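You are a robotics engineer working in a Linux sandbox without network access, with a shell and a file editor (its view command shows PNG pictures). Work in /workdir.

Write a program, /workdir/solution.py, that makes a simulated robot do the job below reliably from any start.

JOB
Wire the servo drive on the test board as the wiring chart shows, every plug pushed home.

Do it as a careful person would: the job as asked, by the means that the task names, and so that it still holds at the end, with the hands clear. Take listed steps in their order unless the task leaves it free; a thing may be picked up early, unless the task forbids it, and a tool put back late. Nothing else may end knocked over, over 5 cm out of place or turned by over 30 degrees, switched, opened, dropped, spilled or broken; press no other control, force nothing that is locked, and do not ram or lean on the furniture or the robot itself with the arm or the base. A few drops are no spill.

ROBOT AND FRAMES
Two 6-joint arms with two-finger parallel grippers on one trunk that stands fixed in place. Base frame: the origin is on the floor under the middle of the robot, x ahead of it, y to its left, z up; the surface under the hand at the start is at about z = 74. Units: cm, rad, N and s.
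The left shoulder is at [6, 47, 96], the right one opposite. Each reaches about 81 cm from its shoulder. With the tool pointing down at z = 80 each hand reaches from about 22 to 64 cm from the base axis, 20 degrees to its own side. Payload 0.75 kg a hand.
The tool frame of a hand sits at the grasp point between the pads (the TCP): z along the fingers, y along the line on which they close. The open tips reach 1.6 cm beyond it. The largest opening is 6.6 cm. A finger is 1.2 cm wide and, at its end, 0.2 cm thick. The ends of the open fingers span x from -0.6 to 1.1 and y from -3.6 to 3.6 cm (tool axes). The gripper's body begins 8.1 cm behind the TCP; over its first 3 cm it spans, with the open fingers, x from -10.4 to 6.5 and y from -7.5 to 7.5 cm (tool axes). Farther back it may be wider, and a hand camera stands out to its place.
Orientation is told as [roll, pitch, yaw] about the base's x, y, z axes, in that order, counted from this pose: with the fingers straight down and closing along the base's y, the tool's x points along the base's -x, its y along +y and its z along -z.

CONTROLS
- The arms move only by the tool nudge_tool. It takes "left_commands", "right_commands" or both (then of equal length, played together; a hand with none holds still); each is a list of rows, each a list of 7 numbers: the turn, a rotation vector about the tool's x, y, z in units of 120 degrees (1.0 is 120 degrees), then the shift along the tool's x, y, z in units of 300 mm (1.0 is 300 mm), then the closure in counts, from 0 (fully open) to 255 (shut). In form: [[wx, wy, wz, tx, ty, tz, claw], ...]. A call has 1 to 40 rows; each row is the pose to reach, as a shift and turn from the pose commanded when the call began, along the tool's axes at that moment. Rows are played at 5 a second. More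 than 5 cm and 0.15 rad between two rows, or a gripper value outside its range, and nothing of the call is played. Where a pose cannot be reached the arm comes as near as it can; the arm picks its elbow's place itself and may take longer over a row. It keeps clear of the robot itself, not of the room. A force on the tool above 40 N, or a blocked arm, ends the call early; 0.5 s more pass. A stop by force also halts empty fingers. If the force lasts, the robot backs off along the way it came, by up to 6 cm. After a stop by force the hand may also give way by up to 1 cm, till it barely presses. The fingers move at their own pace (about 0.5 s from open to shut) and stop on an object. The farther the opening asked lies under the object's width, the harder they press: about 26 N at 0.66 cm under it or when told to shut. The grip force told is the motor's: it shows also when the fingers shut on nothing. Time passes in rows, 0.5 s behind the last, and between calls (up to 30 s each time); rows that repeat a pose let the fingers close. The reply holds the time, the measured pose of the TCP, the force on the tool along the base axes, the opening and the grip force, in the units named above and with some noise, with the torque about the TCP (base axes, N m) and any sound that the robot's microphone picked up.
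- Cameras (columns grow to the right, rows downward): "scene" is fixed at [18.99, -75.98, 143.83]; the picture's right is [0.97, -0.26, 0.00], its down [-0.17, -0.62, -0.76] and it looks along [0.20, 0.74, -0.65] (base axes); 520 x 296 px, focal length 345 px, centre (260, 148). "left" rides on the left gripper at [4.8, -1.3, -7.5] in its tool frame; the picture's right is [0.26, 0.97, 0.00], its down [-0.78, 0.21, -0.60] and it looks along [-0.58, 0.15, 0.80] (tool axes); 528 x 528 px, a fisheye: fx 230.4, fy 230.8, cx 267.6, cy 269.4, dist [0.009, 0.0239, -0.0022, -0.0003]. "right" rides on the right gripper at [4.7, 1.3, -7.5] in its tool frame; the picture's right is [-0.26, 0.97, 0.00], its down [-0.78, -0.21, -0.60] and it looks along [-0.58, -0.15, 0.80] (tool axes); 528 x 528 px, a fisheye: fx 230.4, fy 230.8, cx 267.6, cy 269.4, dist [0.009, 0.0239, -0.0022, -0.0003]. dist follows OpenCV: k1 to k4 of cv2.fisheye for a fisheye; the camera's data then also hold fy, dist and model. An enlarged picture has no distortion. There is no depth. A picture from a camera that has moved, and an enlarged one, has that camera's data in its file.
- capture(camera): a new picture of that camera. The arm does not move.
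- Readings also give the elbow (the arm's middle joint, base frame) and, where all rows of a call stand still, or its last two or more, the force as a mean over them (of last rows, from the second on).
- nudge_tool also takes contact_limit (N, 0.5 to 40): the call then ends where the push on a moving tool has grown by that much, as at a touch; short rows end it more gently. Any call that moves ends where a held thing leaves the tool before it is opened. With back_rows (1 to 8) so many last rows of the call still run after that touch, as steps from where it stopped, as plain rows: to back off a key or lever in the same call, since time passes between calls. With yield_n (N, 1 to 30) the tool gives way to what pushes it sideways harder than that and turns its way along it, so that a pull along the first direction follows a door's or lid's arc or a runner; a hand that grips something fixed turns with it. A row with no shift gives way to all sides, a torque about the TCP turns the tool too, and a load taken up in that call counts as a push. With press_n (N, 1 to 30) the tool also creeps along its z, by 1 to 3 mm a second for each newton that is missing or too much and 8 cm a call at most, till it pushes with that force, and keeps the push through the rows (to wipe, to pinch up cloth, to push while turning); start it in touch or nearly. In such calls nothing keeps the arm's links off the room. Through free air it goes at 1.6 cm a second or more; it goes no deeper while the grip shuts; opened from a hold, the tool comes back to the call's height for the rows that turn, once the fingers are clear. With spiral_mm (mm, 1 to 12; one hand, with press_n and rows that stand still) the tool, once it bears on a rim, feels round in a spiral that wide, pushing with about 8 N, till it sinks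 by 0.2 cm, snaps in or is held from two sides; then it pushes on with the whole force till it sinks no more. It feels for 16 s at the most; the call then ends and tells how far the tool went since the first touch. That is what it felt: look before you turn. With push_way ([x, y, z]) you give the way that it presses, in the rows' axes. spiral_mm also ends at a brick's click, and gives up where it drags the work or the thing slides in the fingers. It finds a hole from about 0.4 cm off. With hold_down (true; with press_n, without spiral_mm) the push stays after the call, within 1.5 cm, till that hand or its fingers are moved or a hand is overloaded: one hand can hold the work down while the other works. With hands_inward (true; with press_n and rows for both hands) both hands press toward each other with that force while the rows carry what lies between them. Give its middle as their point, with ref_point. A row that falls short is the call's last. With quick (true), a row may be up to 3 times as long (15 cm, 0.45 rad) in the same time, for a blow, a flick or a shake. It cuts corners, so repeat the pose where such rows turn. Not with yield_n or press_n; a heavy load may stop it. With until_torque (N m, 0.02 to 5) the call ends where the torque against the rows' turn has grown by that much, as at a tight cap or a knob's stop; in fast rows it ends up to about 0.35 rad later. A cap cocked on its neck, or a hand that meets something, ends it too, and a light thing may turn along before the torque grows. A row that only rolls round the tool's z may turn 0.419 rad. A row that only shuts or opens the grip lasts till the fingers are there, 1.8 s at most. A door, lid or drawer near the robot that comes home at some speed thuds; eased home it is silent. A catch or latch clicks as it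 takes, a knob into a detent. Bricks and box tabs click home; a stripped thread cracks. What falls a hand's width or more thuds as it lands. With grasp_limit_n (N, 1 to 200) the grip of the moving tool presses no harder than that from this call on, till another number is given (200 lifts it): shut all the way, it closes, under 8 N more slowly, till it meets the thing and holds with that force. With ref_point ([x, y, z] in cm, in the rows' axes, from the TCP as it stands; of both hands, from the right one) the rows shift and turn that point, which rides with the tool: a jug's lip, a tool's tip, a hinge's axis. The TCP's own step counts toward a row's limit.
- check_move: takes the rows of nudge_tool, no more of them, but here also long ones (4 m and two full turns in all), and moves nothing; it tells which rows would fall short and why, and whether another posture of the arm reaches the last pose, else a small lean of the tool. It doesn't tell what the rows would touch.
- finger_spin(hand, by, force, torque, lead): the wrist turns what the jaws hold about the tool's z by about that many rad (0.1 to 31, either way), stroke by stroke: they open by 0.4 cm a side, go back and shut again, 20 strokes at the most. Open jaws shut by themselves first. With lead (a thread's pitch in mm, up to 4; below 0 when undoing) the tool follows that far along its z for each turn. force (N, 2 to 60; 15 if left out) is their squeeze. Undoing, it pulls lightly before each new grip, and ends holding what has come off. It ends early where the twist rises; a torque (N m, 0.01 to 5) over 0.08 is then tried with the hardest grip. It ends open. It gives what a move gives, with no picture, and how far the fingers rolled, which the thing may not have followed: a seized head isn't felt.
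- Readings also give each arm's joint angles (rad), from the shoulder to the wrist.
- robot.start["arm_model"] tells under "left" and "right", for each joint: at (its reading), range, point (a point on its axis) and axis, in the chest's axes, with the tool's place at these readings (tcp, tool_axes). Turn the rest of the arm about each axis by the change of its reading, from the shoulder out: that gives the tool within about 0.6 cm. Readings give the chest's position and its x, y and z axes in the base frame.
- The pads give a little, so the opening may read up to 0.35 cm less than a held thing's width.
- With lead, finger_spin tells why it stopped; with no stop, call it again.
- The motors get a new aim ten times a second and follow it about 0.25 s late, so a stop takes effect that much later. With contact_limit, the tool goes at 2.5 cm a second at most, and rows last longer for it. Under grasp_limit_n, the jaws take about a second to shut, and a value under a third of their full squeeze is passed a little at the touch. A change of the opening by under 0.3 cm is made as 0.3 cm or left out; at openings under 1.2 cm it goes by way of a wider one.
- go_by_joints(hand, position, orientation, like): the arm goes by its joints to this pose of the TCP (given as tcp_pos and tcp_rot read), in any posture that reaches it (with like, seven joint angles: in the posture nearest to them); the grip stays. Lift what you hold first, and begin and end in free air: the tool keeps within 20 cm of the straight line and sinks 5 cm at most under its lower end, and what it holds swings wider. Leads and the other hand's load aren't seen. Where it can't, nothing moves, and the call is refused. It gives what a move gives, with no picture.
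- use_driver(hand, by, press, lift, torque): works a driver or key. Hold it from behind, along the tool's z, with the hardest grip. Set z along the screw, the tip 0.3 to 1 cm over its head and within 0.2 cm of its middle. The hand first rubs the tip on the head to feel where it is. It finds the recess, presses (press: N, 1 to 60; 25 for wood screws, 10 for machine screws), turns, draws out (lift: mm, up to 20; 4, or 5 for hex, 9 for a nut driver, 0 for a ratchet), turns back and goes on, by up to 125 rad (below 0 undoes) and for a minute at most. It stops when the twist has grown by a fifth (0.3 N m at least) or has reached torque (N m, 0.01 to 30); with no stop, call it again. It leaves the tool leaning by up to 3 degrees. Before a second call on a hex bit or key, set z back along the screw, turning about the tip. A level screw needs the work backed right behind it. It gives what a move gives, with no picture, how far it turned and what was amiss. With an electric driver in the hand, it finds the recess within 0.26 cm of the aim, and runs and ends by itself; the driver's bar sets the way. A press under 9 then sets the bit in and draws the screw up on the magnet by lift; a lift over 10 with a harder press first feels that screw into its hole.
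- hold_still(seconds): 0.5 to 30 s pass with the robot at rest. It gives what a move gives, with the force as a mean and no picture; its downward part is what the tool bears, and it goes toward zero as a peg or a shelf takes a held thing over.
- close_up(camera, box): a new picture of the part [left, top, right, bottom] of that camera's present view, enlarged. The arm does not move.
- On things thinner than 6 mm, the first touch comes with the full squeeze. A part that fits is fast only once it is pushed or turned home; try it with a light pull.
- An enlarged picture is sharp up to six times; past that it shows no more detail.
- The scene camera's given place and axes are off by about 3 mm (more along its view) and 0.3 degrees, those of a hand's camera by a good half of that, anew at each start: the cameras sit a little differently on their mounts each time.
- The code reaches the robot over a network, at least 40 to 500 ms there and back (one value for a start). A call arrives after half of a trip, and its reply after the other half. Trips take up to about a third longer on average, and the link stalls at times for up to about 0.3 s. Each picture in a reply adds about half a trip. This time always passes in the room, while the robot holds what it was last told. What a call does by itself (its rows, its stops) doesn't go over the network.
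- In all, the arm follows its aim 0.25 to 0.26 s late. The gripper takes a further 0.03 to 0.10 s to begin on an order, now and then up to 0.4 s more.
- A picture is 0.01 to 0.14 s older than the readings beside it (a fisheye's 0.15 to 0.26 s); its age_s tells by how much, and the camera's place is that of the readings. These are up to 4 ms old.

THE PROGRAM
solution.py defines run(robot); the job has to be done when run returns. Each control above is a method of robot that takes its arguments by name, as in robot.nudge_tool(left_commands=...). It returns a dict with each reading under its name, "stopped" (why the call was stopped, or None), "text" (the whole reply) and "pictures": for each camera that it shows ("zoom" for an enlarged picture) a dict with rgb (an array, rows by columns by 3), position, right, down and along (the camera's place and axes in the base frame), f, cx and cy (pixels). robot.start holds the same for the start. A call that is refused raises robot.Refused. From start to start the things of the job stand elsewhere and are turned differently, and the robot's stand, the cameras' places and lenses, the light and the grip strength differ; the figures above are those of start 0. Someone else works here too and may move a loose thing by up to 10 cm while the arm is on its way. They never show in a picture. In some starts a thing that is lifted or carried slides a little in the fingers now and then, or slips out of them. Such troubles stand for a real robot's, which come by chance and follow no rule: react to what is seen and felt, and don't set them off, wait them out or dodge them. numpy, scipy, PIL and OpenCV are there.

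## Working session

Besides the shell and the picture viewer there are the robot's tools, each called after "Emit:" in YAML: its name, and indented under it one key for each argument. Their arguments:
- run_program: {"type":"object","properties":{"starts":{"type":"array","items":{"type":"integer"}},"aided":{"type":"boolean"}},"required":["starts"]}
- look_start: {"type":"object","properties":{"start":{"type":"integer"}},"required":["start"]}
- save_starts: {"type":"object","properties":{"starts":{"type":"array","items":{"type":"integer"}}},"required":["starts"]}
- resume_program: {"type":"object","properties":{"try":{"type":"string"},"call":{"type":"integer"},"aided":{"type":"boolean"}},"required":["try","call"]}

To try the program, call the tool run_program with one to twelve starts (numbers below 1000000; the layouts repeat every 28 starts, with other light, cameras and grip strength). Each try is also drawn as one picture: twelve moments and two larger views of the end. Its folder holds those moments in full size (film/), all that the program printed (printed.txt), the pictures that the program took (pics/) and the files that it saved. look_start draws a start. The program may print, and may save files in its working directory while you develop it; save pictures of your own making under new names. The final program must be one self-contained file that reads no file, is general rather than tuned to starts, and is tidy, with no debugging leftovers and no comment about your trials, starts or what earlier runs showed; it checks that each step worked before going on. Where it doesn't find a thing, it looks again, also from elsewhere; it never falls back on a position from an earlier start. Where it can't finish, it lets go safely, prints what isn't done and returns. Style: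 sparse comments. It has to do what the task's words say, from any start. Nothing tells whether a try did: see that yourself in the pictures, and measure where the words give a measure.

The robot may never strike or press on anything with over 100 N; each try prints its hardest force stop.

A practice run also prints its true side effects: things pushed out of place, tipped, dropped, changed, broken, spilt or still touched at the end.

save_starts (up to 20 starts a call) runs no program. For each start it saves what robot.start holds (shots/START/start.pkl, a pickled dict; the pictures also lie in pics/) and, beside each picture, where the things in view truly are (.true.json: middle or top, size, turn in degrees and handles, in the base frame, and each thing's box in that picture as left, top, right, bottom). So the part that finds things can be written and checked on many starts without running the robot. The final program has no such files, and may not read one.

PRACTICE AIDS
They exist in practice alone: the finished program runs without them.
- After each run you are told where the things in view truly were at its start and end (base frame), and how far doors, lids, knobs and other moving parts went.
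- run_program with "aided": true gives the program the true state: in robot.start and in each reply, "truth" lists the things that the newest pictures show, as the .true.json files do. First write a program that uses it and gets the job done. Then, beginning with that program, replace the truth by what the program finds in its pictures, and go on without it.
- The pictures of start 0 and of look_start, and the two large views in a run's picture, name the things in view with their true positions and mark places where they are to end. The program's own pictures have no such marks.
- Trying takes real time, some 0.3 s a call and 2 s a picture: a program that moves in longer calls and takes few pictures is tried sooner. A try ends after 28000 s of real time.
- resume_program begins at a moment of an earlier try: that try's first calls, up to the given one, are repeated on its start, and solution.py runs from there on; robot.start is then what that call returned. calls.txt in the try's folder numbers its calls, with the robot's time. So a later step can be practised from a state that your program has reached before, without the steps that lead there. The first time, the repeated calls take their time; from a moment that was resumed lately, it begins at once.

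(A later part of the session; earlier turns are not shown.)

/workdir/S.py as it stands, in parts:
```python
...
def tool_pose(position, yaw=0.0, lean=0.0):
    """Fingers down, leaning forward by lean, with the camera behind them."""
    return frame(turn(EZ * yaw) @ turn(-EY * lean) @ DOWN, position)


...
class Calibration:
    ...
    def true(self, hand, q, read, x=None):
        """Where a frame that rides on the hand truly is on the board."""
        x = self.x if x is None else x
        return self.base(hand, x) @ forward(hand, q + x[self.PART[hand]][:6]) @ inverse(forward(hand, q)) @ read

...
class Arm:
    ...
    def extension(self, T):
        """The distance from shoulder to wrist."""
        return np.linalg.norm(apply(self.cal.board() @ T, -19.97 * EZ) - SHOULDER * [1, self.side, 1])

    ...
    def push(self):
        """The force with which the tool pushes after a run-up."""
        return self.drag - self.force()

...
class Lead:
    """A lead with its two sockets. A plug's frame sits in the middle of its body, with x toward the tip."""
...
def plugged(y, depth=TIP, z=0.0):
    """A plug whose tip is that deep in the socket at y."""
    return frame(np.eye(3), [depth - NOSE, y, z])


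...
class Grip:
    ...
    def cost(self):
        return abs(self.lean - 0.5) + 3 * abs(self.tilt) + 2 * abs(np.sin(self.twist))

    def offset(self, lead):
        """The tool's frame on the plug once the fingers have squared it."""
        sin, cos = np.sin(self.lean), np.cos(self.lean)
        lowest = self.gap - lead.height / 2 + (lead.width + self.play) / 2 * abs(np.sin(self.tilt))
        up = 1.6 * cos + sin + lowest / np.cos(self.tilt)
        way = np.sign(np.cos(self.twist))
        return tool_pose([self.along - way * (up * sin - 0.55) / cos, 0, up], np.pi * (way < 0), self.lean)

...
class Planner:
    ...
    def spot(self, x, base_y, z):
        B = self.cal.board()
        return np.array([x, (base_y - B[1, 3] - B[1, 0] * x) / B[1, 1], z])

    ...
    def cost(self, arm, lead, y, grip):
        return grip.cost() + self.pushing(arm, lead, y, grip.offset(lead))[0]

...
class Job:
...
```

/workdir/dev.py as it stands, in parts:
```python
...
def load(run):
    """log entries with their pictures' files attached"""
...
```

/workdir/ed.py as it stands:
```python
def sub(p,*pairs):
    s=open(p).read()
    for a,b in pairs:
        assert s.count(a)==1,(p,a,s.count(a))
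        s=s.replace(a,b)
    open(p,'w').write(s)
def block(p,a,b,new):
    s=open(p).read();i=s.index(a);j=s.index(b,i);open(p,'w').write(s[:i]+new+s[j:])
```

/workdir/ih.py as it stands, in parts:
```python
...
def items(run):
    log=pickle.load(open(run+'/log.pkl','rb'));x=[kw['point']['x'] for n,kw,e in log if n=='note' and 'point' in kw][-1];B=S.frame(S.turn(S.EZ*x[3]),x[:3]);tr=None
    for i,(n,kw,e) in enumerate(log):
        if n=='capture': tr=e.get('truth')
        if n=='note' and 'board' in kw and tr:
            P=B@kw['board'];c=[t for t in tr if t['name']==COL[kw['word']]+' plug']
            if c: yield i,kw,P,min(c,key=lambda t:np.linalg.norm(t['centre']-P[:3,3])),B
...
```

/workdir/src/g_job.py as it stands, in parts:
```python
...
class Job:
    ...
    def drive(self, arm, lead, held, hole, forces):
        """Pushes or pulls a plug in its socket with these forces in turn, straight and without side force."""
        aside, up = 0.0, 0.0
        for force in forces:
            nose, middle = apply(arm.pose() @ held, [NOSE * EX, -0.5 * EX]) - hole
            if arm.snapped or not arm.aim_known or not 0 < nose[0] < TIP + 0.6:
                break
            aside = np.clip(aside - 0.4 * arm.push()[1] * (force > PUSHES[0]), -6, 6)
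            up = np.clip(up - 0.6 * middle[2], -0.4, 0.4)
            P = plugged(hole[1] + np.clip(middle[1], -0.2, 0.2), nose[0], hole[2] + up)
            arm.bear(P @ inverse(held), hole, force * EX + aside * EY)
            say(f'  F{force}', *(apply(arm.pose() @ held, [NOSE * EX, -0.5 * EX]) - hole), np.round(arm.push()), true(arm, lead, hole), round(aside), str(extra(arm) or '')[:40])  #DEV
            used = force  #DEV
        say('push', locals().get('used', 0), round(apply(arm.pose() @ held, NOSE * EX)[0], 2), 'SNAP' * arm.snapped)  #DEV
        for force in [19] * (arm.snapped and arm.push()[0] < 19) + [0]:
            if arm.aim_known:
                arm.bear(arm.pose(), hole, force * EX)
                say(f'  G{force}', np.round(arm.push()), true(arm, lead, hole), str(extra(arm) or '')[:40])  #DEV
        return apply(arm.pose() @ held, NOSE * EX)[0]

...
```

```bash
cd /workdir && cat src/a_core.py | cut -c1-170
```

```text
"""Wires the servo drive: reads the chart, picks up each plug and pushes it into its labelled socket.

All work is done in the board frame (cm): the origin is the middle socket of the control box,
x points into the sockets, y to the left and z up.
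"""
import base64
import zlib
from collections import Counter

import cv2
import numpy as np
from scipy.linalg import block_diag
from scipy.ndimage import gaussian_filter1d
from scipy.sparse import coo_matrix
from scipy.sparse.csgraph import dijkstra
from scipy.spatial.transform import Rotation

SIDE = {"left": 1, "right": -1}
EX, EY, EZ = np.eye(3)
SHOULDER = np.array([6.0, 47.0, 96.0])
TABLE = -4.2
TABLE_IN_BASE = 74.0

SOCKETS = [("POWER", 25.87), ("SENSOR", 20.87), ("POWER", 9.2), ("SENSOR", 4.6), ("LAMP", 0.0),
           ("KEYS", -4.6), ("PEDAL", -9.2), ("PEDAL", -19.12), ("KEYS", -27.09), ("LAMP", -35.53)]
HOLES = {"POWER": (1.93, 0.99), "SENSOR": (1.33, 0.79), "LAMP": (0.7,), "KEYS": (1.09,), "PEDAL": (1.09,)}

# The lettering of the five labels, 84 x 28 pixels each.
LETTERING = (
@WORDS@
)
WORDS = dict(zip(HOLES, np.frombuffer(zlib.decompress(base64.b64decode(LETTERING)), np.uint8)
                 .reshape(5, 28, 84).astype(np.float32) / 3))


# ---------------------------------------------------------------- geometry

def turn(vector):
    return cv2.Rodrigues(np.asarray(vector, float))[0]


def turn_of(R):
    return Rotation.from_matrix(R).as_rotvec()


def unit(v):
    return v / (np.linalg.norm(v, axis=-1, keepdims=True) + 1e-12)


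def wrap(angle):
    return (angle + np.pi) % (2 * np.pi) - np.pi


def frame(R, p):
    T = np.eye(4)
    T[:3, :3], T[:3, 3] = R, p
    return T


def inverse(T):
    return frame(T[:3, :3].T, -T[:3, :3].T @ T[:3, 3])


def apply(T, points):
    return np.asarray(points, float) @ T[:3, :3].T + T[:3, 3]


def shifted(T, by):
    return frame(T[:3, :3], T[:3, 3] + by)


def stepped(T, step):
    """T moved by a shift and a rotation vector along its own axes."""
    return T @ frame(turn(step[3:]), step[:3])


def step_between(A, B):
    D = inverse(A) @ B
    return np.r_[D[:3, 3], turn_of(D[:3, :3])]


DOWN = np.diag([-1.0, 1.0, -1.0])


def tool_pose(position, yaw=0.0, lean=0.0):
    """Fingers down, leaning forward by lean, with the camera behind them."""
    return frame(turn(EZ * yaw) @ turn(-EY * lean) @ DOWN, position)


def links(hand, q):
    """Shoulder, elbow, wrist and the tool's frame, in the base frame."""
    s = SIDE[hand]
    shoulder = SHOULDER * [1, s, 1]
    R = turn(-EZ * s * q[0]) @ turn(EY * q[1])
    elbow = shoulder + R @ [6.0, 0.0, 30.0]
    R = R @ turn(EY * (q[2] - np.pi / 2))
    wrist = elbow + 30.0 * R[:, 0]
    R = R @ turn(-EX * s * q[3]) @ turn(EY * q[4]) @ turn(-EX * s * q[5])
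    return shoulder, elbow, wrist, frame(R @ turn(EY * np.pi / 2), wrist + 19.97 * R[:, 0])


def forward(hand, q):
    return links(hand, q)[3]


def joints_for(hand, T):
    """Joint angles with the elbow up and the wrist bent down; None beyond reach."""
    s = SIDE[hand]
    w = T[:3, 3] - 19.97 * T[:3, 2] - SHOULDER * [1, s, 1]
    upper, crook, d = np.hypot(6, 30), np.arctan2(6, 30), np.linalg.norm(w)
    if not 3.0 < d < upper + 29.99:
        return None
    q0 = -s * np.arctan2(w[1], w[0])
    q1 = np.arctan2(np.hypot(w[0], w[1]), w[2]) - np.arccos((upper ** 2 + d * d - 900) / (2 * upper * d)) - crook
    q2 = np.pi - np.arccos((upper ** 2 + 900 - d * d) / (60 * upper)) + crook
    M = (turn(-EZ * s * q0) @ turn(EY * (q1 + q2 - np.pi / 2))).T @ T[:3, :3] @ turn(-EY * np.pi / 2)
    return np.array([q0, q1, q2, -s * np.arctan2(M[1, 0], -M[2, 0]), np.arccos(np.clip(M[0, 0], -1, 1)),
                     -s * np.arctan2(M[0, 1], M[0, 2])])


def slopes(function, x, h=1e-4):
    f = function(x)
    return f, np.stack([(function(x + h * e) - f) / h for e in np.eye(len(x))], -1)


def read_joints(reply, hand):
    return np.array(reply[hand + "_joint angles"])[[0, 1, 3, 4, 5, 6]]


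def read_pose(reply, hand):
    return frame(Rotation.from_euler("xyz", reply[hand + "_tcp_rot"]).as_matrix() @ DOWN, reply[hand + "_tcp_pos"])


# ---------------------------------------------------------------- pictures

class View:
    """A picture of a hand camera with its lens; T is the camera's frame on the board."""

    def __init__(self, picture, hand, q, opening=0.0):
        self.rgb, self.hand, self.q, self.opening = np.ascontiguousarray(picture["rgb"]), hand, q, opening
        u, _, v = np.linalg.svd(np.array([picture["right"], picture["down"], picture["along"]], float).T)
        self.read = frame(u @ v, picture["position"])
        self.f = np.array([picture["f"], picture.get("fy", picture["f"])])
        self.c = np.array([picture["cx"], picture["cy"]]) - 0.5
        self.k = np.array(picture["dist"]) if picture.get("model") == "fisheye" else None
        self.T = self.seat = self.maps = None

    def stretch(self, angle):
        a = angle * angle
        return 1 + a * (self.k[0] + a * (self.k[1] + a * (self.k[2] + a * self.k[3])))

    def pixels(self, X):
        """Pixels of points given in the camera's own frame."""
        if self.k is None:
            return X[..., :2] / np.maximum(X[..., 2:], 1e-3) * self.f + self.c
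        r = np.hypot(X[..., 0], X[..., 1]) + 1e-9
        angle = np.minimum(np.arctan2(r, X[..., 2]), 1.6)
        return X[..., :2] * (angle * self.stretch(angle) / r)[..., None] * self.f + self.c

    def project(self, points, T=None):
        return self.pixels(apply(inverse(self.T if T is None else T), points))

    def shows(self, uv):
        size = np.array(self.rgb.shape[1::-1])
        inside = ((uv > 1) & (uv < size - 2)).all(-1)
        return inside if self.k is None else inside & (np.linalg.norm(uv - size / 2, axis=-1) < 0.49 * size[0])

    def past_fingers(self, points):
        """Which points of the board frame the fingers leave in sight."""
        eye = self.seat[:3, 3]
        ray = apply(self.seat @ inverse(self.T), points) - eye
        at = eye + ray * (1.6 - eye[2]) / np.maximum(ray[..., 2:], 1e-3)
        return (at[..., 0] > 1.5) | ((np.abs(at[..., 1]) < self.opening / 2 - 0.5) & (at[..., 0] > -5))

    def sample(self, points, image=None):
        uv = self.project(points).astype(np.float32)
        return cv2.remap(self.rgb if image is None else image, uv, None, cv2.INTER_CUBIC), self.shows(uv)


def grid(corner, right, down, columns, rows, pitch):
    v, u = (np.mgrid[:rows, :columns] + 0.5) * pitch
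    return np.asarray(corner, float) + u[..., None] * right + v[..., None] * down


def peak(score):
    """Best score and its place (column, row), to a fraction of a pixel; None at the border."""
    _, best, _, (u, v) = cv2.minMaxLoc(score)
    if not (0 < u < score.shape[1] - 1 and 0 < v < score.shape[0] - 1):
        return best, None
    fine = [0.5 * (a - c) / min(a - 2 * b + c, -1e-9) for a, b, c in (score[v, u - 1:u + 2], score[v - 1:v + 2, u])]
    return best, np.array([u, v]) + fine


def match(image, template):
    score = cv2.matchTemplate(image, template, cv2.TM_CCOEFF_NORMED)
    return np.nan_to_num(score, nan=0.0, posinf=0.0, neginf=0.0)


# ---------------------------------------------------------------- the board

PITCH = 0.05


def socket_print(word):
    """Label and hole as they appear on a unit's face: y from 2.5 to -2.5, z from 3 to -1.4."""
    P = grid((0, 2.5, 3.0), -EY, -EZ, 100, 88, PITCH)
    y, z, size = np.abs(P[..., 1]), np.abs(P[..., 2]), HOLES[word]
    outside = np.hypot(y, z) - size[0] / 2 if len(size) == 1 else np.maximum(y - size[0] / 2, z - size[1] / 2)
    ink = np.clip(0.5 - outside / PITCH, 0, 1).astype(np.float32)
    ink[8:36, 8:92] = WORDS[word]
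    return 1 - ink


PRINTS = {word: socket_print(word) for word in HOLES}
PATCHES = [(7, 8, 43, 28), (50, 8, 43, 28), (24, 44, 52, 32)]


def grey_of(view):
    return cv2.cvtColor(view.rgb, cv2.COLOR_RGB2GRAY).astype(np.float32)


def find_marks(view, reach, least=0.8):
    """Label halves and holes near where the view's pose puts them: board points and their pixels."""
    grey, n = grey_of(view), int(round(reach / PITCH))
    points, seen, names = [], [], []
    for index, (word, y) in enumerate(SOCKETS):
        centre = np.array([0.0, y, 1.0])
        uv = view.project([centre, centre + 0.1 * EY, centre + 0.1 * EZ])
        blur = 0.1 / (np.linalg.norm(uv[1:] - uv[0], axis=1) + 1e-9) / PITCH
        if not view.shows(uv[0]) or view.T[0, 3] > -1 or blur.max() > 6:
            continue
        model = cv2.GaussianBlur(PRINTS[word], (0, 0), 0.7 * blur[0] + 0.2, sigmaY=0.7 * blur[1] + 0.2)
        corner = np.array([0, y + 2.5 + n * PITCH, 3 + n * PITCH])
        flat, inside = view.sample(grid(corner, -EY, -EZ, 100 + 2 * n, 88 + 2 * n, PITCH), grey)
        for part, (u, v, w, h) in enumerate(PATCHES):
            if not inside[v + n:v + n + h, u + n:u + n + w].all():
                continue
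            best, at = peak(match(flat[v:v + h + 2 * n, u:u + w + 2 * n], model[v:v + h, u:u + w]))
            if at is not None and best > (least + 0.1 if part == 2 else least):
                point = np.array([0, y + 2.5 - (u + w / 2) * PITCH, 3 - (v + h / 2) * PITCH])
                points.append(point)
                seen.append(view.project(point - np.r_[0, at - n] * PITCH))
                names.append((index, part))
    return np.array(points), np.array(seen), names


def search_board(view):
    """Score and base-frame pose (x, y, z, yaw) of the board; the view's T is in the base frame."""
    pitch, grey = 0.125, grey_of(view)
    small = {word: cv2.GaussianBlur(cv2.resize(image, (40, 35), interpolation=cv2.INTER_AREA), (0, 0), 0.8)[2:31, 2:38]
             for word, image in PRINTS.items()}
    height, found = TABLE_IN_BASE - TABLE, (0.0, None)
    for x in np.arange(37.0, 64.0, 0.75):
        for yaw in np.arange(-0.15, 0.16, 0.05):
            right = -turn(EZ * yaw) @ EY
            corner = np.array([x, -5, height + 5.75]) - 60 * right
            flat, inside = view.sample(grid(corner, right, -EZ, 1040, 77, pitch), grey)
            flat[~inside] = 0
            flat += np.float32(2) * (np.indices(flat.shape).sum(0) % 2)
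            scores = {word: cv2.dilate(np.maximum(match(flat, image) - 0.45, 0), np.ones((5, 5)))
                      for word, image in small.items()}
            total = sum(scores[word][:, int((26 - y) / pitch):][:, :500] for word, y in SOCKETS)
            _, best, _, (u, v) = cv2.minMaxLoc(total)
            best -= 0.02 * abs(v - 24)
            if best > found[0]:
                origin = corner + (u * pitch + 2.25 + 26) * right
                found = (best, np.array([origin[0], origin[1], height + (24 - v) * pitch, yaw]))
    return found


# How far a camera's pose strays from what the calibration explains.
WOBBLE = np.array([0.04] * 3 + [0.0012] * 3)


class Calibration:
    """Kalman filter over the board's pose and, for each arm, its joint offsets, its camera's seat and its own seat."""

    PART = {"left": slice(4, 21), "right": slice(21, 38)}

    def __init__(self):
        arm = [0.02, 0.012, 0.012, 0.035, 0.035, 0.035] + [0.3] * 3 + [0.004] * 3 + [0.3] * 3 + [0.01] * 2
        self.x = np.r_[48.0, -6.0, TABLE_IN_BASE - TABLE, 0.0, np.zeros(34)]
        self.P = np.diag(np.r_[3.0, 3.0, 0.05, 0.08, arm, arm] ** 2)
        self.prior, self.sightings = (self.x, self.P), []

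    def board(self, x=None):
        x = self.x if x is None else x
        return frame(turn(EZ * x[3]), x[:3])

    def base(self, hand, x):
        """The base frame of that arm's readings, on the board."""
        seat, shoulder = x[self.PART[hand]][12:], SHOULDER * [1, SIDE[hand], 1]
        return inverse(self.board(x)) @ frame(turn([*seat[3:], 0]), shoulder + seat[:3]) @ frame(np.eye(3), -shoulder)

    def true(self, hand, q, read, x=None):
        """Where a frame that rides on the hand truly is on the board."""
        x = self.x if x is None else x
        return self.base(hand, x) @ forward(hand, q + x[self.PART[hand]][:6]) @ inverse(forward(hand, q)) @ read

    def camera(self, view, x=None):
        x = self.x if x is None else x
        return stepped(self.true(view.hand, view.q, view.read, x), x[self.PART[view.hand]][6:12])

    def joints(self, hand, T):
        q = joints_for(hand, inverse(self.base(hand, self.x)) @ T)
        return None if q is None else q - self.x[self.PART[hand]][:6]

    def errors(self, view, points, seen, x):
        """Pixel errors of a picture's marks, and their slopes, for a state followed by the camera's wobble."""
        used = np.r_[0:4, self.PART[view.hand], -6:0]

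        def error_for(values):
            state = x.copy()
            state[used] = values
            return (view.project(points, stepped(self.camera(view, state), state[-6:])) - seen).ravel()

        J = np.zeros((seen.size, len(x)))
        error, J[:, used] = slopes(error_for, x[used])
        return error, J

    def fit(self, view, points, seen, softness):
        """State, covariance, camera pose and pixel errors that explain one picture's marks."""
        x = prior = np.r_[self.x, np.zeros(6)]
        weight = np.linalg.inv(block_diag(self.P, np.diag(WOBBLE ** 2)))
        for soft in softness:
            error, J = self.errors(view, points, seen, x)
            w = np.repeat(1 / (1 + (error.reshape(-1, 2) ** 2).sum(1) / soft ** 2), 2) / (0.6 * soft) ** 2
            H = J.T @ (J * w[:, None]) + weight
            x = x - np.linalg.solve(H, J.T @ (w * error) + weight @ (x - prior))
        T = stepped(self.camera(view, x), x[-6:])
        return x[:-6], np.linalg.inv(H)[:-6, :-6], T, np.linalg.norm(view.project(points, T) - seen, axis=1)

    def doubt(self, view):
        """How far from their predicted places the marks may lie, in cm."""
        T = self.camera(view)
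        y = np.clip(T[1, 3] + np.array([-15, 0, 15]), -36, 26)
        points = apply(inverse(T), np.c_[np.zeros(3), y, np.ones(3)])
        _, J = slopes(lambda x: apply(self.camera(view, x), points).ravel(), self.x)
        return 3 * np.sqrt(np.diag(J @ self.P @ J.T).max())

    def observe(self, view, start=None):
        """Sets the view's pose from the labels that it shows; returns the marks that agree with it."""
        view.T = self.camera(view) if start is None else start
        reach, scale = np.clip(self.doubt(view) + 0.25, 0.4, 1.6), view.f[0] / 230
        for radius, softness in ((reach, (12, 6, 3, 1.5, 0.8)), (0.25, (3, 1.5, 0.8, 0.5, 0.4))):
            points, seen, names = find_marks(view, radius)
            if len(names) < 3:
                view.T = self.camera(view)
                return []
            x, P, view.T, error = self.fit(view, points, seen, np.array(softness) * np.sqrt(scale))
        good = error < 0.8 * scale
        if good.sum() < max(3, 0.6 * len(names)):
            view.T = self.camera(view)
            return []
        if good.sum() >= 5:
            self.x, self.P = x, P
            if len(self.sightings) < 16:
                self.sightings.append((view, points[good], seen[good]))
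                self.refit()
        return [name for name, fits in zip(names, good) if fits]

    def refit(self):
        """Fits the first pictures all at once, since the filter goes astray while the state still moves far."""
        for _ in range(2):
            H = np.linalg.inv(self.prior[1])
            slope = H @ (self.x - self.prior[0])
            for view, points, seen in self.sightings:
                error, J = self.errors(view, points, seen, np.r_[self.x, np.zeros(6)])
                noise = 0.24 ** 2 * np.eye(len(error)) + J[:, -6:] * WOBBLE ** 2 @ J[:, -6:].T
                weighted = np.linalg.solve(noise, J[:, :-6]).T
                H, slope = H + weighted @ J[:, :-6], slope + weighted @ error
            self.x, self.P = self.x - np.linalg.solve(H, slope), np.linalg.inv(H)

    def acquire(self, view):
        """Finds the board in an arm's first picture of it."""
        view.T = view.read
        score, pose = search_board(view)
        if score < 1.0:
            return False
        if self.P[0, 0] > 8:
            self.x[[0, 1, 3]] = pose[[0, 1, 3]]
        return len(self.observe(view, start=inverse(self.board(pose)) @ view.read)) >= 8

    def set_seat(self, hand, shift):
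        at = self.PART[hand].start + 6 + np.arange(3)
        self.x[at], self.P[at, at] = shift, 0.04 ** 2
```

```bash
cd /workdir && ls shots | wc -l; ls shots/22 shots/22/pics; python3 - <<'E'
import json,glob
for s in range(28):
    d={}
    for f in glob.glob(f'shots/{s}/pics/*.true.json')+glob.glob(f'shots/{s}/*.true.json'):
        j=json.load(open(f))
        for t in (j if isinstance(j,list) else j.get('things',j)):
            d.setdefault(t['name'],[]).append(t.get('centre') or t.get('top'))
    xs=[c for k,v in d.items() if 'plug' in k for c in v]
    print(s,d.get('wiring chart',[None])[0],[k for k in d if 'plug' not in k and 'lead' not in k and 'chart' not in k], min(c[0] for c in xs),max(c[0] for c in xs))
E
for s in runs/02[34]*; do echo $s $(sed -n 2p $s/o.txt); done
```

```text
32
shots/22:
pics
start.pkl

shots/22/pics:
000_left.json
000_left.png
000_left.true.json
000_right.json
000_right.png
000_right.true.json
000_scene.json
000_scene.png
000_scene.true.json
0 [75.0, -1.7, 87.3] [] 28.5 47.8
1 None [] 27.6 50.0
2 [69.4, -3.9, 87.3] [] 24.5 36.9
3 [68.7, -4.0, 87.3] [] 24.8 41.8
4 None [] 31.8 47.4
5 None [] 27.9 50.7
6 [68.7, -7.0, 87.3] [] 28.2 43.9
7 None [] 25.3 41.1
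8 None [] 25.6 41.8
9 [69.6, -13.2, 87.3] [] 22.9 43.8
10 None [] 24.9 43.6
11 [73.2, 3.1, 87.3] [] 29.6 47.3
12 None [] 30.1 49.2
13 [68.3, -8.6, 87.3] [] 25.4 42.6
14 [69.0, -4.0, 87.3] [] 23.9 43.9
15 None [] 27.3 41.6
16 [68.9, -5.4, 87.3] [] 23.7 41.7
17 [73.1, 11.0, 87.3] [] 27.8 47.1
18 None [] 24.8 40.8
19 None [] 23.9 43.7
20 [70.3, -5.9, 87.3] [] 25.4 41.4
21 [69.0, -4.3, 87.3] [] 24.0 43.4
22 None [] 35.4 53.1
23 None [] 29.5 41.8
24 [68.1, -11.7, 87.3] [] 22.9 44.0
25 [69.5, -1.0, 87.3] [] 24.7 43.8
26 None [] 30.2 47.9
27 [69.7, -10.4, 87.3] [] 24.6 39.6
runs/023_start10 [46.78 -1.6 78.26 -0. ]
runs/023_start11 [52.36 3.71 78.17 0. ]
runs/023_start12 [52.6 8.57 78.26 0. ]
runs/023_start13 [47.12 -1.06 78.22 0.01]
runs/023_start14 [47.58 -1.34 78.18 -0. ]
runs/023_start15 [46.72 -1.71 78.1 -0.01]
runs/023_start16 [47.15 -1.33 78.1 0. ]
runs/023_start17 [52.47 13.21 78.11 -0.01]
runs/023_start18 [47.87 -5.83 78.24 0.01]
runs/023_start19 [46.58 -0.41 78.25 0.03]
runs/023_start8 [46.69 3.15 78.05 -0.01]
runs/023_start9 [47.49 -6.1 78.18 0. ]
runs/024_start15 [46.72 -1.7 78.19 -0.01]
runs/024_start16 [47.04 -1.48 78.19 0. ]
runs/024_start18 [47.7 -5.83 78.19 0.01]
runs/024_start19 [46.82 -0.77 78.2 0.02]
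runs/024_start20 [47.46 -1.68 78.2 -0.01]
runs/024_start21 [47.71 3.78 78.19 0. ]
runs/024_start22 [56.75 -1.79 78.19 -0. ]
runs/024_start23 [47.3 -1.1 78.19 0.01]
runs/024_start24 [47.08 -6.5 78.19 0. ]
runs/024_start25 [47.38 -1.32 78.19 0. ]
runs/024_start26 [51.63 4.3 78.19 0.01]
runs/024_start27 [47.35 -0.98 78.19 0.01]
```

View /workdir/runs/024_start22/film.png

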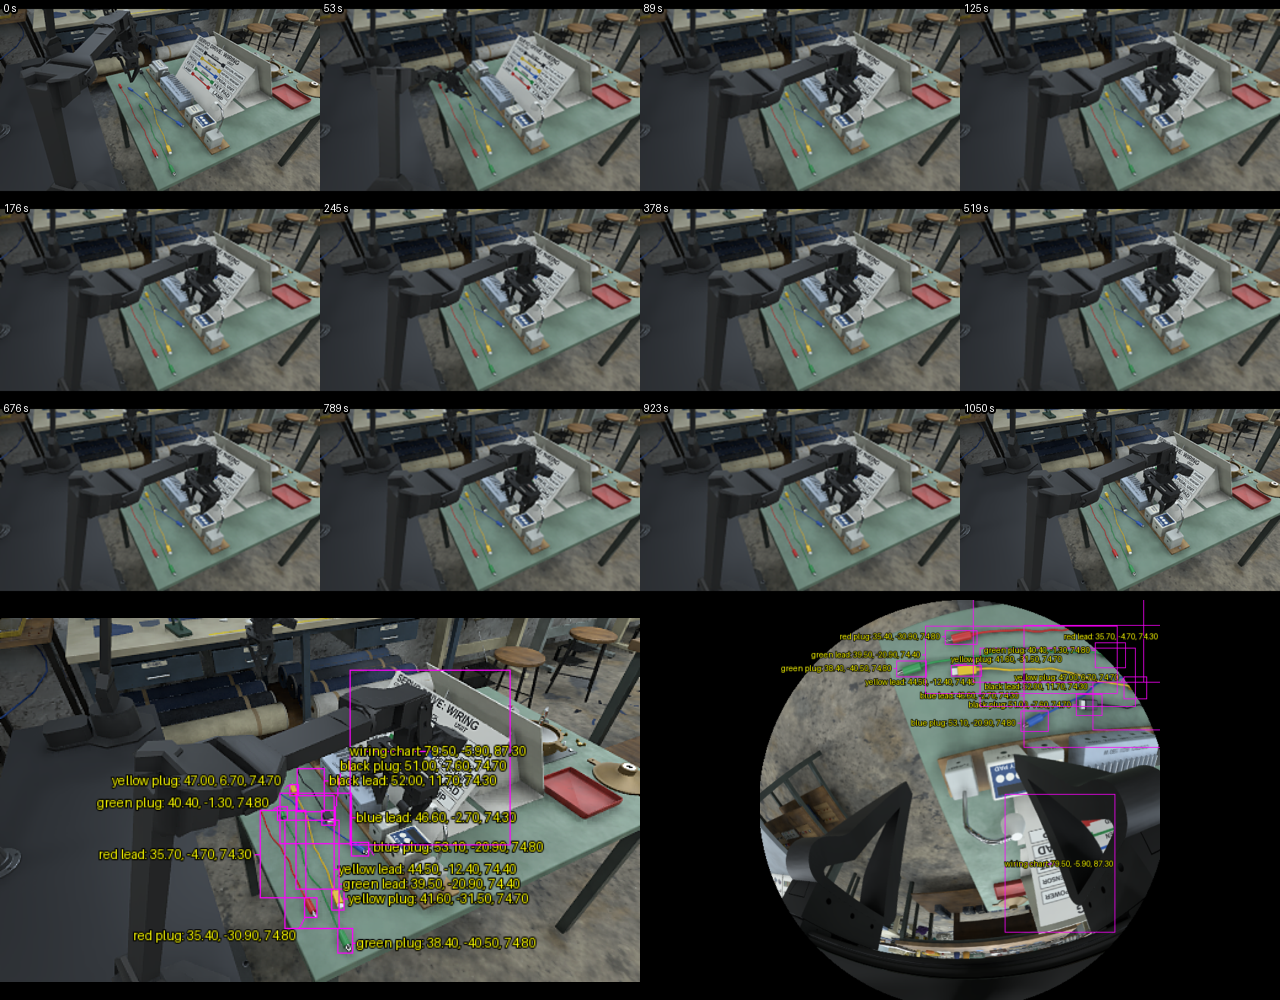

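```bash
cd /workdir && python3 - <<'E'
from ed import *
sub('src/g_job.py',("for force in [19] * (arm.snapped and arm.push()[0] < 19) + [0]:","for force in (19, 0) if arm.snapped and arm.push()[0] < 19 else (0,):"))
E
python3 build.py devlog.py; cat stow.py; cat dev.py; python3 - <<'E'
import json,glob
for s in (0,28,1,29,2,30,3,31):
    d={}
    for f in glob.glob(f'shots/{s}/pics/*.true.json'):
        j=json.load(open(f))
        for t in (j if isinstance(j,list) else j.get('things',j)):
            d.setdefault(t['name'],[]).append(t.get('centre') or t.get('top'))
    print(s,d.get('wiring chart',[None])[0],d.get('black lead')[0])
E
```

```text
import sys,S
from dev import *
out=[]
for run in sorted(glob.glob('runs/02[23]*')):
    log=load(run);last=None;wide=None;gains={};seen=set()
    for i,(n,kw,e) in enumerate(log):
        if 'left_tcp_pos' in e: last=e
        if n=='note' and 'point' in kw: gains={h:a['gains'] for h,a in zip(S.SIDE,kw['point']['arms'])};cols={w:c for w,c,_ in kw['point']['leads']};fresh=True
        if n=='capture': wide=(kw['camera'],e['pictures'][kw['camera']],last)
        if n=='note' and 'held' in kw and fresh and wide[1]['file']:
            fresh=False
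            h,p,l=wide;v=S.View(withrgb(p),h,None,l[h+'_gripper_width']);tool=S.read_pose(l,h);v.T=v.read;v.seat=S.inverse(tool)@v.T
            v.maps=S.colour_maps(v.rgb,gains[h]);own=cols[kw['word']]
            pts=S.apply(tool@kw['held'],S.grid((-4.5,1.4,-0.6),-S.EY,S.EX,28,75,0.1))
            ok=v.past_fingers(pts)
            sc={c:float((S.ramp(v.sample(pts,v.maps[c])[0],0.35,0.7)*ok).sum()*0.01) for c in S.COLOURS if c!=own}
            c=max(sc,key=sc.get);im=v.rgb[:,:,::-1].copy()
            for u in v.project(pts[::4,::3][ok[::4,::3]]): cv2.circle(im,tuple(int(a) for a in u),0,(255,0,255),-1)
            out.append((sc[c],c,run[5:].replace('_start','s'),i,im[110:330,160:380]))
out.sort(key=lambda o:-o[0]);print(len(out),[(round(o[0],2),o[1][:3]) for o in out[:70]])
ims=[]
for o in out[:18]:
    im=o[4].copy();cv2.putText(im,f'{o[0]:.2f} {o[1]} {o[2]}',(3,14),0,0.5,(0,255,255),1);ims.append(im)
mont(ims,6,'v/a.png',1.0)
import pickle,glob,json,cv2,numpy as np
from kin import *
from mont import mont
np.set_printoptions(precision=3,suppress=True,linewidth=200)
def load(run):
    """log entries with their pictures' files attached"""
    log=pickle.load(open(run+'/log.pkl','rb'))
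    files=sorted(glob.glob(run+'/pics/*.png'),key=lambda f:int(f.split('/')[-1].split('_')[0]))
    later=[f for f in files if not f.split('/')[-1].startswith('000_')];k=0
    for name,kw,e in log:
        for c,p in e.get('pictures',{}).items():
            if name=='start': p['file']=f'{run}/pics/000_{c}.png'
            else:
                p['file']=later[k] if k<len(later) else None;k+=1
                assert p['file'] is None or p['file'].endswith(c+'.png'),(p['file'],c)
    return log
def withrgb(p):
    return dict(p,rgb=cv2.imread(p['file'])[:,:,::-1].copy())
class Cam:
    def __init__(s,p):
        s.p=np.array(p['position'],float);R=np.array([p['right'],p['down'],p['along']],float).T
        u,_,v=np.linalg.svd(R);s.R=u@v
        s.f=np.array([p['f'],p.get('fy',p['f'])]);s.c=np.array([p['cx'],p['cy']])-0.5
        s.k=np.array(p['dist']) if p.get('model')=='fisheye' else None
    def proj(s,P,R=None,p=None):
        X=(np.asarray(P)-(s.p if p is None else p))@(s.R if R is None else R)
        if s.k is None: return X[...,:2]/np.maximum(X[...,2:],1e-6)*s.f+s.c
        r=np.hypot(X[...,0],X[...,1])+1e-12;t=np.arctan2(r,X[...,2]);t2=t*t
        d=t*(1+t2*(s.k[0]+t2*(s.k[1]+t2*(s.k[2]+t2*s.k[3]))))
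        return X[...,:2]*(d/r)[...,None]*s.f+s.c
    def ray(s,uv):
        m=(np.asarray(uv,float)-s.c)/s.f
        if s.k is None: X=np.concatenate([m,np.ones(m.shape[:-1]+(1,))],-1)
        else:
            d=np.linalg.norm(m,axis=-1)+1e-12;t=d.copy()
            for _ in range(8):
                t2=t*t;t=d/(1+t2*(s.k[0]+t2*(s.k[1]+t2*(s.k[2]+t2*s.k[3]))))
            X=np.concatenate([m*(np.sin(t)/d)[...,None],np.cos(t)[...,None]],-1)
        return X/np.linalg.norm(X,axis=-1,keepdims=True)@s.R.T
def views(run,cal=None,learn=True):
    """replays the calibration over a log; yields (index, view, entry of last move)"""
    import S
    log=load(run);cal=cal or S.Calibration();last=None;out=[];got=False
    for i,(n,kw,e) in enumerate(log):
        if 'left_tcp_pos' in e: last=e
        if n in('capture','close_up') and kw['camera']!='scene':
            h=kw['camera'];p=list(e['pictures'].values())[0]
            q=S.joints_for(h,S.read_pose(last,h));v=S.View(withrgb(p),h,q,last[h+'_gripper_width']);v.file=p['file'];v.tool=S.read_pose(last,h);v.truth=e.get('truth');v.last=last
            if n=='capture':
                if not got: got=cal.acquire(v);v.n=99
                else: v.n=len(cal.observe(v,learn))
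            else: v.T=out[-1].T if np.allclose(out[-1].read,v.read,atol=0.02) else cal.camera(v);v.n=-1
            out.append(v)
    return cal,out
def chain(run):
    """(hand, commanded q, measured q, wrench, entry) for each move"""
    import S
    from scipy.spatial.transform import Rotation
    log=load(run);aim={h:S.read_pose(log[0][2],h) for h in S.SIDE};out=[]
    for n,kw,e in log:
        if n=='go_by_joints': aim[kw['hand']]=S.frame(Rotation.from_euler('xyz',kw['orientation']).as_matrix()@S.DOWN,kw['position'])
        if n=='nudge_tool':
            for h in S.SIDE:
                if h+'_commands' in kw:
                    r=np.array(kw[h+'_commands'][-1]);aim[h]=S.stepped(aim[h],np.r_[r[3:6]*30,r[:3]*2*np.pi/3])
                    if e['stopped']: aim[h]=S.read_pose(e,h)
                    out.append((h,S.joints_for(h,aim[h]),S.joints_for(h,S.read_pose(e,h)),np.r_[e[h+'_ft_force'],e[h+'_moment']],e))
    return out
def jac(h,q):
    import S
    T=S.forward(h,q);return np.array([np.r_[(S.forward(h,q+1e-5*d)[:3,3]-T[:3,3])/100,S.turn_of(S.forward(h,q+1e-5*d)[:3,:3]@T[:3,:3].T)]/1e-5 for d in np.eye(6)]).T
def overlays(run,scale=0.6):
    """zooms followed by a note with P (camera frame) and col"""
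    import S
    log=load(run);ims=[];p=None
    for n,kw,e in log:
        if n in('close_up','capture'): p=list(e['pictures'].values())[0]
        if n=='note' and 'P' in kw and 'col' in kw and p['file']:
            v=S.View(withrgb(p),'left',None);im=(255*(v.rgb[:,:,::-1]/255.)**0.7).astype(np.uint8).copy()
            for C,c in ((S.BODIES,(255,0,255)),(S.TIPS,(0,0,255))):
                for u in v.pixels(S.apply(kw['P'],S.hull_points(v,kw['P'],C[kw['col']],50)[0])): cv2.circle(im,tuple(int(round(a)) for a in u),1+(n!='capture' and v.k is None),c,-1)
            cv2.putText(im,p['file'].split('/')[-1][:4]+' '+str(kw.get('txt','')),(5,25),0,0.8,(0,255,255),2)
            ims.append(cv2.resize(im,None,fx=scale,fy=scale,interpolation=cv2.INTER_AREA))
    return ims
def overlays(run,pick=lambda i,kw:True,scale=0.5,crop=True):
    import S
    log=load(run);ims=[];p=None
    for i,(n,kw,e) in enumerate(log):
        if n in('close_up','capture'): p=list(e['pictures'].values())[0]
        if n=='note' and 'P' in kw and p['file'] and pick(i,kw):
            v=S.View(withrgb(p),'left',None);l=S.Lead(kw['word'],'');im=(255*(v.rgb[:,:,::-1]/255.)**0.75).astype(np.uint8).copy();k=1;o=np.zeros(2)
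            if v.k is not None:
                c=np.clip(v.pixels(kw['P'][:3,3]),88,440).astype(int);o=c-88;k=3;im=cv2.resize(im[o[1]:o[1]+176,o[0]:o[0]+176],None,fx=3,fy=3,interpolation=cv2.INTER_CUBIC)
            for C,c in ((l.body,(255,0,255)),(l.tip,(0,0,255))):
                for u in v.pixels(S.apply(kw['P'],S.hull_points(v,kw['P'],C,40)[0])): cv2.circle(im,tuple(int(round(a)) for a in (u-o+.5)*k-.5),2,c,-1)
            im=cv2.resize(im,(int(528*scale),)*2,interpolation=cv2.INTER_AREA)
            cv2.putText(im,f"{i} {kw.get('txt','')}",(3,14),0,0.5,(0,255,255),1);ims.append(im)
    return ims
0 [75.0, -1.7, 87.3] [46.7, -7.6, 74.3]
28 [75.0, -1.7, 87.3] [46.7, -7.6, 74.3]
1 None [44.8, 6.4, 74.3]
29 None [44.8, 6.4, 74.3]
2 [69.4, -3.9, 87.3] [34.9, -0.9, 74.3]
30 [69.4, -3.9, 87.3] [34.9, -0.9, 74.3]
3 [68.7, -4.0, 87.3] [40.3, 9.7, 74.3]
31 [68.7, -4.0, 87.3] [40.3, 9.7, 74.3]
```

```bash
cd /workdir && cat > reach.py <<'E'
import S,pickle,numpy as np,sys
np.set_printoptions(precision=2,suppress=True,linewidth=200)
class R:
    Refused=KeyError;start=pickle.load(open('shots/22/start.pkl','rb'))
job=S.Job(R)
for X,Y in ((57,-1.5),(57,-6.5),(57,3.5),(57.5,0),(62,-1.5),(52,13.5),(42,-1.5)):
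    job.cal.x[:2]=X,Y;print('board',X,Y)
    for w,y in S.SOCKETS:
        lead=S.Lead(w,'x');out=[]
        for arm in job.arms:
            cs=[(job.planner.cost(arm,lead,y,g),g.lean,arm.extension(S.plugged(y)@g.offset(lead))) for g in S.PLAIN]
            out.append(min(cs))
        T=S.tool_pose([-4,y,S.HIGH],0,0.5)
        print(' ',w[:3],y,np.array(out).ravel(),'examine',round(min(a.extension(T) for a in job.arms),1))
    print('  views',[round(job.arms[0].extension(S.tool_pose(job.planner.spot(x,by,z),yaw,lean)),1) for x,by,z,yaw,lean in ((-14, 5, 10, 0, 0.8), (-12, 10, 7, 0, 0.45), (-15, 18, 9, 0.8, 0.45), (-13, 18, 9, -0.9, 0.45),(-7,12,22,0,0),(-7,35,22,0,0),(-14,2,14,0,1))])
E
python3 reach.py
```

```text
board 57 -1.5
  POW 25.87 [ 0.    0.5  45.34   inf  0.   86.85] examine 44.2
  SEN 20.87 [ 0.    0.5  48.01   inf  0.   82.79] examine 47.0
  POW 9.2 [ 0.39  0.72 52.94   inf  0.   73.77] examine 54.7
  SEN 4.6 [ 1.04  0.72 56.41   inf  0.   70.43] examine 58.1
  LAM 0.0 [  inf  0.   69.29  1.41  0.72 57.73] examine 59.3
  KEY -4.6 [  inf  0.   72.59  0.57  0.72 54.17] examine 55.8
  PED -9.2 [  inf  0.   76.02  0.2   0.6  52.19] examine 52.6
  PED -19.12 [  inf  0.   83.8   0.    0.5  47.35] examine 46.3
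  KEY -27.09 [  inf  0.   90.35  0.    0.5  43.42] examine 42.2
  LAM -35.53 [  inf  0.   97.52  0.15  0.5  40.56] examine 39.3
  views [np.float64(48.1), np.float64(48.4), np.float64(47.1), np.float64(40.5), np.float64(61.2), np.float64(51.6), np.float64(49.8)]
board 57 -6.5
  POW 25.87 [ 0.    0.5  48.03   inf  0.   82.79] examine 47.0
  SEN 20.87 [ 0.02  0.5  51.05   inf  0.   78.84] examine 50.1
  POW 9.2 [ 1.13  0.72 56.76   inf  0.   70.14] examine 58.4
  SEN 4.6 [  inf  0.   69.58  1.3   0.72 57.35] examine 59.0
  LAM 0.0 [  inf  0.   72.88  0.52  0.72 53.87] examine 55.6
  KEY -4.6 [  inf  0.   76.32  0.17  0.6  51.91] examine 52.3
  PED -9.2 [  inf  0.   79.88  0.    0.5  50.26] examine 49.3
  PED -19.12 [  inf  0.   87.88  0.    0.5  44.76] examine 43.6
  KEY -27.09 [  inf  0.   94.57  0.    0.5  41.54] examine 40.3
  LAM -35.53 [   inf   0.   101.86   0.15   0.5   39.63] examine 38.3
  views [np.float64(48.1), np.float64(48.4), np.float64(47.1), np.float64(40.5), np.float64(61.2), np.float64(51.6), np.float64(49.8)]
board 57 3.5
  POW 25.87 [ 0.    0.5  43.07   inf  0.   91.  ] examine 41.9
  SEN 20.87 [ 0.    0.5  45.32   inf  0.   86.85] examine 44.2
  POW 9.2 [ 0.09  0.5  52.16   inf  0.   77.55] examine 51.2
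  SEN 4.6 [ 0.36  0.72 52.62   inf  0.   74.07] examine 54.4
  LAM 0.0 [ 0.98  0.72 56.16   inf  0.   70.71] examine 57.8
  KEY -4.6 [  inf  0.   69.01  1.51  0.72 58.04] examine 59.6
  PED -9.2 [  inf  0.   72.29  0.62  0.72 54.48] examine 56.1
  PED -19.12 [  inf  0.   79.82  0.    0.5  50.31] examine 49.3
  KEY -27.09 [  inf  0.   86.21  0.    0.5  45.76] examine 44.7
  LAM -35.53 [  inf  0.   93.25  0.    0.5  42.07] examine 40.9
  views [np.float64(48.1), np.float64(48.4), np.float64(47.1), np.float64(40.5), np.float64(61.2), np.float64(51.6), np.float64(49.8)]
board 57.5 0
  POW 25.87 [ 0.    0.5  45.05   inf  0.   88.37] examine 43.9
  SEN 20.87 [ 0.    0.5  47.58   inf  0.   84.3 ] examine 46.5
  POW 9.2 [ 0.32  0.72 52.18   inf  0.   75.22] examine 54.0
  SEN 4.6 [ 0.84  0.72 55.58   inf  0.   71.85] examine 57.3
  LAM 0.0 [  inf  0.   68.61   inf  0.   68.61] examine 60.8
  KEY -4.6 [  inf  0.   71.84  0.86  0.72 55.64] examine 57.3
  PED -9.2 [  inf  0.   75.21  0.32  0.72 52.22] examine 54.0
  PED -19.12 [  inf  0.   82.89  0.    0.5  48.61] examine 47.5
  KEY -27.09 [  inf  0.   89.38  0.    0.5  44.52] examine 43.4
  LAM -35.53 [  inf  0.   96.49  0.    0.5  41.44] examine 40.2
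  views [np.float64(48.4), np.float64(48.7), np.float64(47.5), np.float64(40.9), np.float64(61.6), np.float64(52.0), np.float64(50.0)]
board 62 -1.5
  POW 25.87 [ 0.    0.5  49.74   inf  0.   89.79] examine 48.6
  SEN 20.87 [ 0.1   0.5  52.18   inf  0.   85.87] examine 51.1
  POW 9.2 [ 1.04  0.72 56.41   inf  0.   77.2 ] examine 58.2
  SEN 4.6 [  inf  0.   69.97   inf  0.   74.02] examine 61.4
  LAM 0.0 [  inf  0.   72.94   inf  0.   70.98] examine 62.6
  KEY -4.6 [  inf  0.   76.08  1.37  0.72 57.57] examine 59.3
  PED -9.2 [  inf  0.   79.36  0.61  0.72 54.4 ] examine 56.2
  PED -19.12 [  inf  0.   86.84  0.05  0.5  51.58] examine 50.4
  KEY -27.09 [  inf  0.   93.18  0.    0.5  47.99] examine 46.7
  LAM -35.53 [   inf   0.   100.15   0.     0.5   45.43] examine 44.1
  views [np.float64(50.7), np.float64(51.6), np.float64(50.5), np.float64(44.6), np.float64(64.9), np.float64(55.9), np.float64(52.0)]
board 52 13.5
  POW 25.87 [ 0.2   0.3  39.02   inf  0.   97.16] examine 34.0
  SEN 20.87 [ 0.1   0.4  38.36   inf  0.   92.75] examine 35.4
  POW 9.2 [ 0.    0.5  42.03   inf  0.   82.7 ] examine 41.1
  SEN 4.6 [ 0.    0.5  44.83   inf  0.   78.86] examine 44.0
  LAM 0.0 [ 0.    0.5  47.96   inf  0.   75.1 ] examine 47.1
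  KEY -4.6 [ 0.03  0.5  51.28   inf  0.   71.45] examine 50.5
  PED -9.2 [ 0.34  0.72 52.49   inf  0.   67.91] examine 54.0
  PED -19.12 [  inf  0.   68.91  0.24  0.6  52.62] examine 53.0
  KEY -27.09 [  inf  0.   75.18  0.    0.5  47.9 ] examine 47.0
  LAM -35.53 [  inf  0.   82.13  0.    0.5  42.44] examine 41.5
  views [np.float64(46.0), np.float64(45.4), np.float64(44.1), np.float64(36.6), np.float64(57.7), np.float64(47.4), np.float64(48.0)]
board 42 -1.5
  POW 25.87 [ 0.    0.5  33.2    inf  0.   79.29] examine 32.6
  SEN 20.87 [ 0.    0.5  36.78   inf  0.   74.82] examine 36.2
  POW 9.2 [ 0.    0.5  46.21  1.64  0.72 58.42] examine 45.7
  SEN 4.6 [ 0.    0.5  50.16  0.56  0.72 54.12] examine 49.8
  LAM 0.0 [ 0.34  0.6  53.46  0.05  0.5  51.59] examine 51.2
  KEY -4.6 [ 1.18  0.72 56.94  0.    0.5  47.59] examine 47.1
  PED -9.2 [  inf  0.   67.24  0.    0.5  43.7 ] examine 43.2
  PED -19.12 [  inf  0.   75.93  0.    0.5  35.88] examine 35.3
  KEY -27.09 [  inf  0.   83.1   0.    0.5  30.51] examine 29.8
  LAM -35.53 [  inf  0.   90.85  0.1   0.6  24.61] examine 25.4
  views [np.float64(43.1), np.float64(40.7), np.float64(39.4), np.float64(29.8), np.float64(51.5), np.float64(39.6), np.float64(45.8)]
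```

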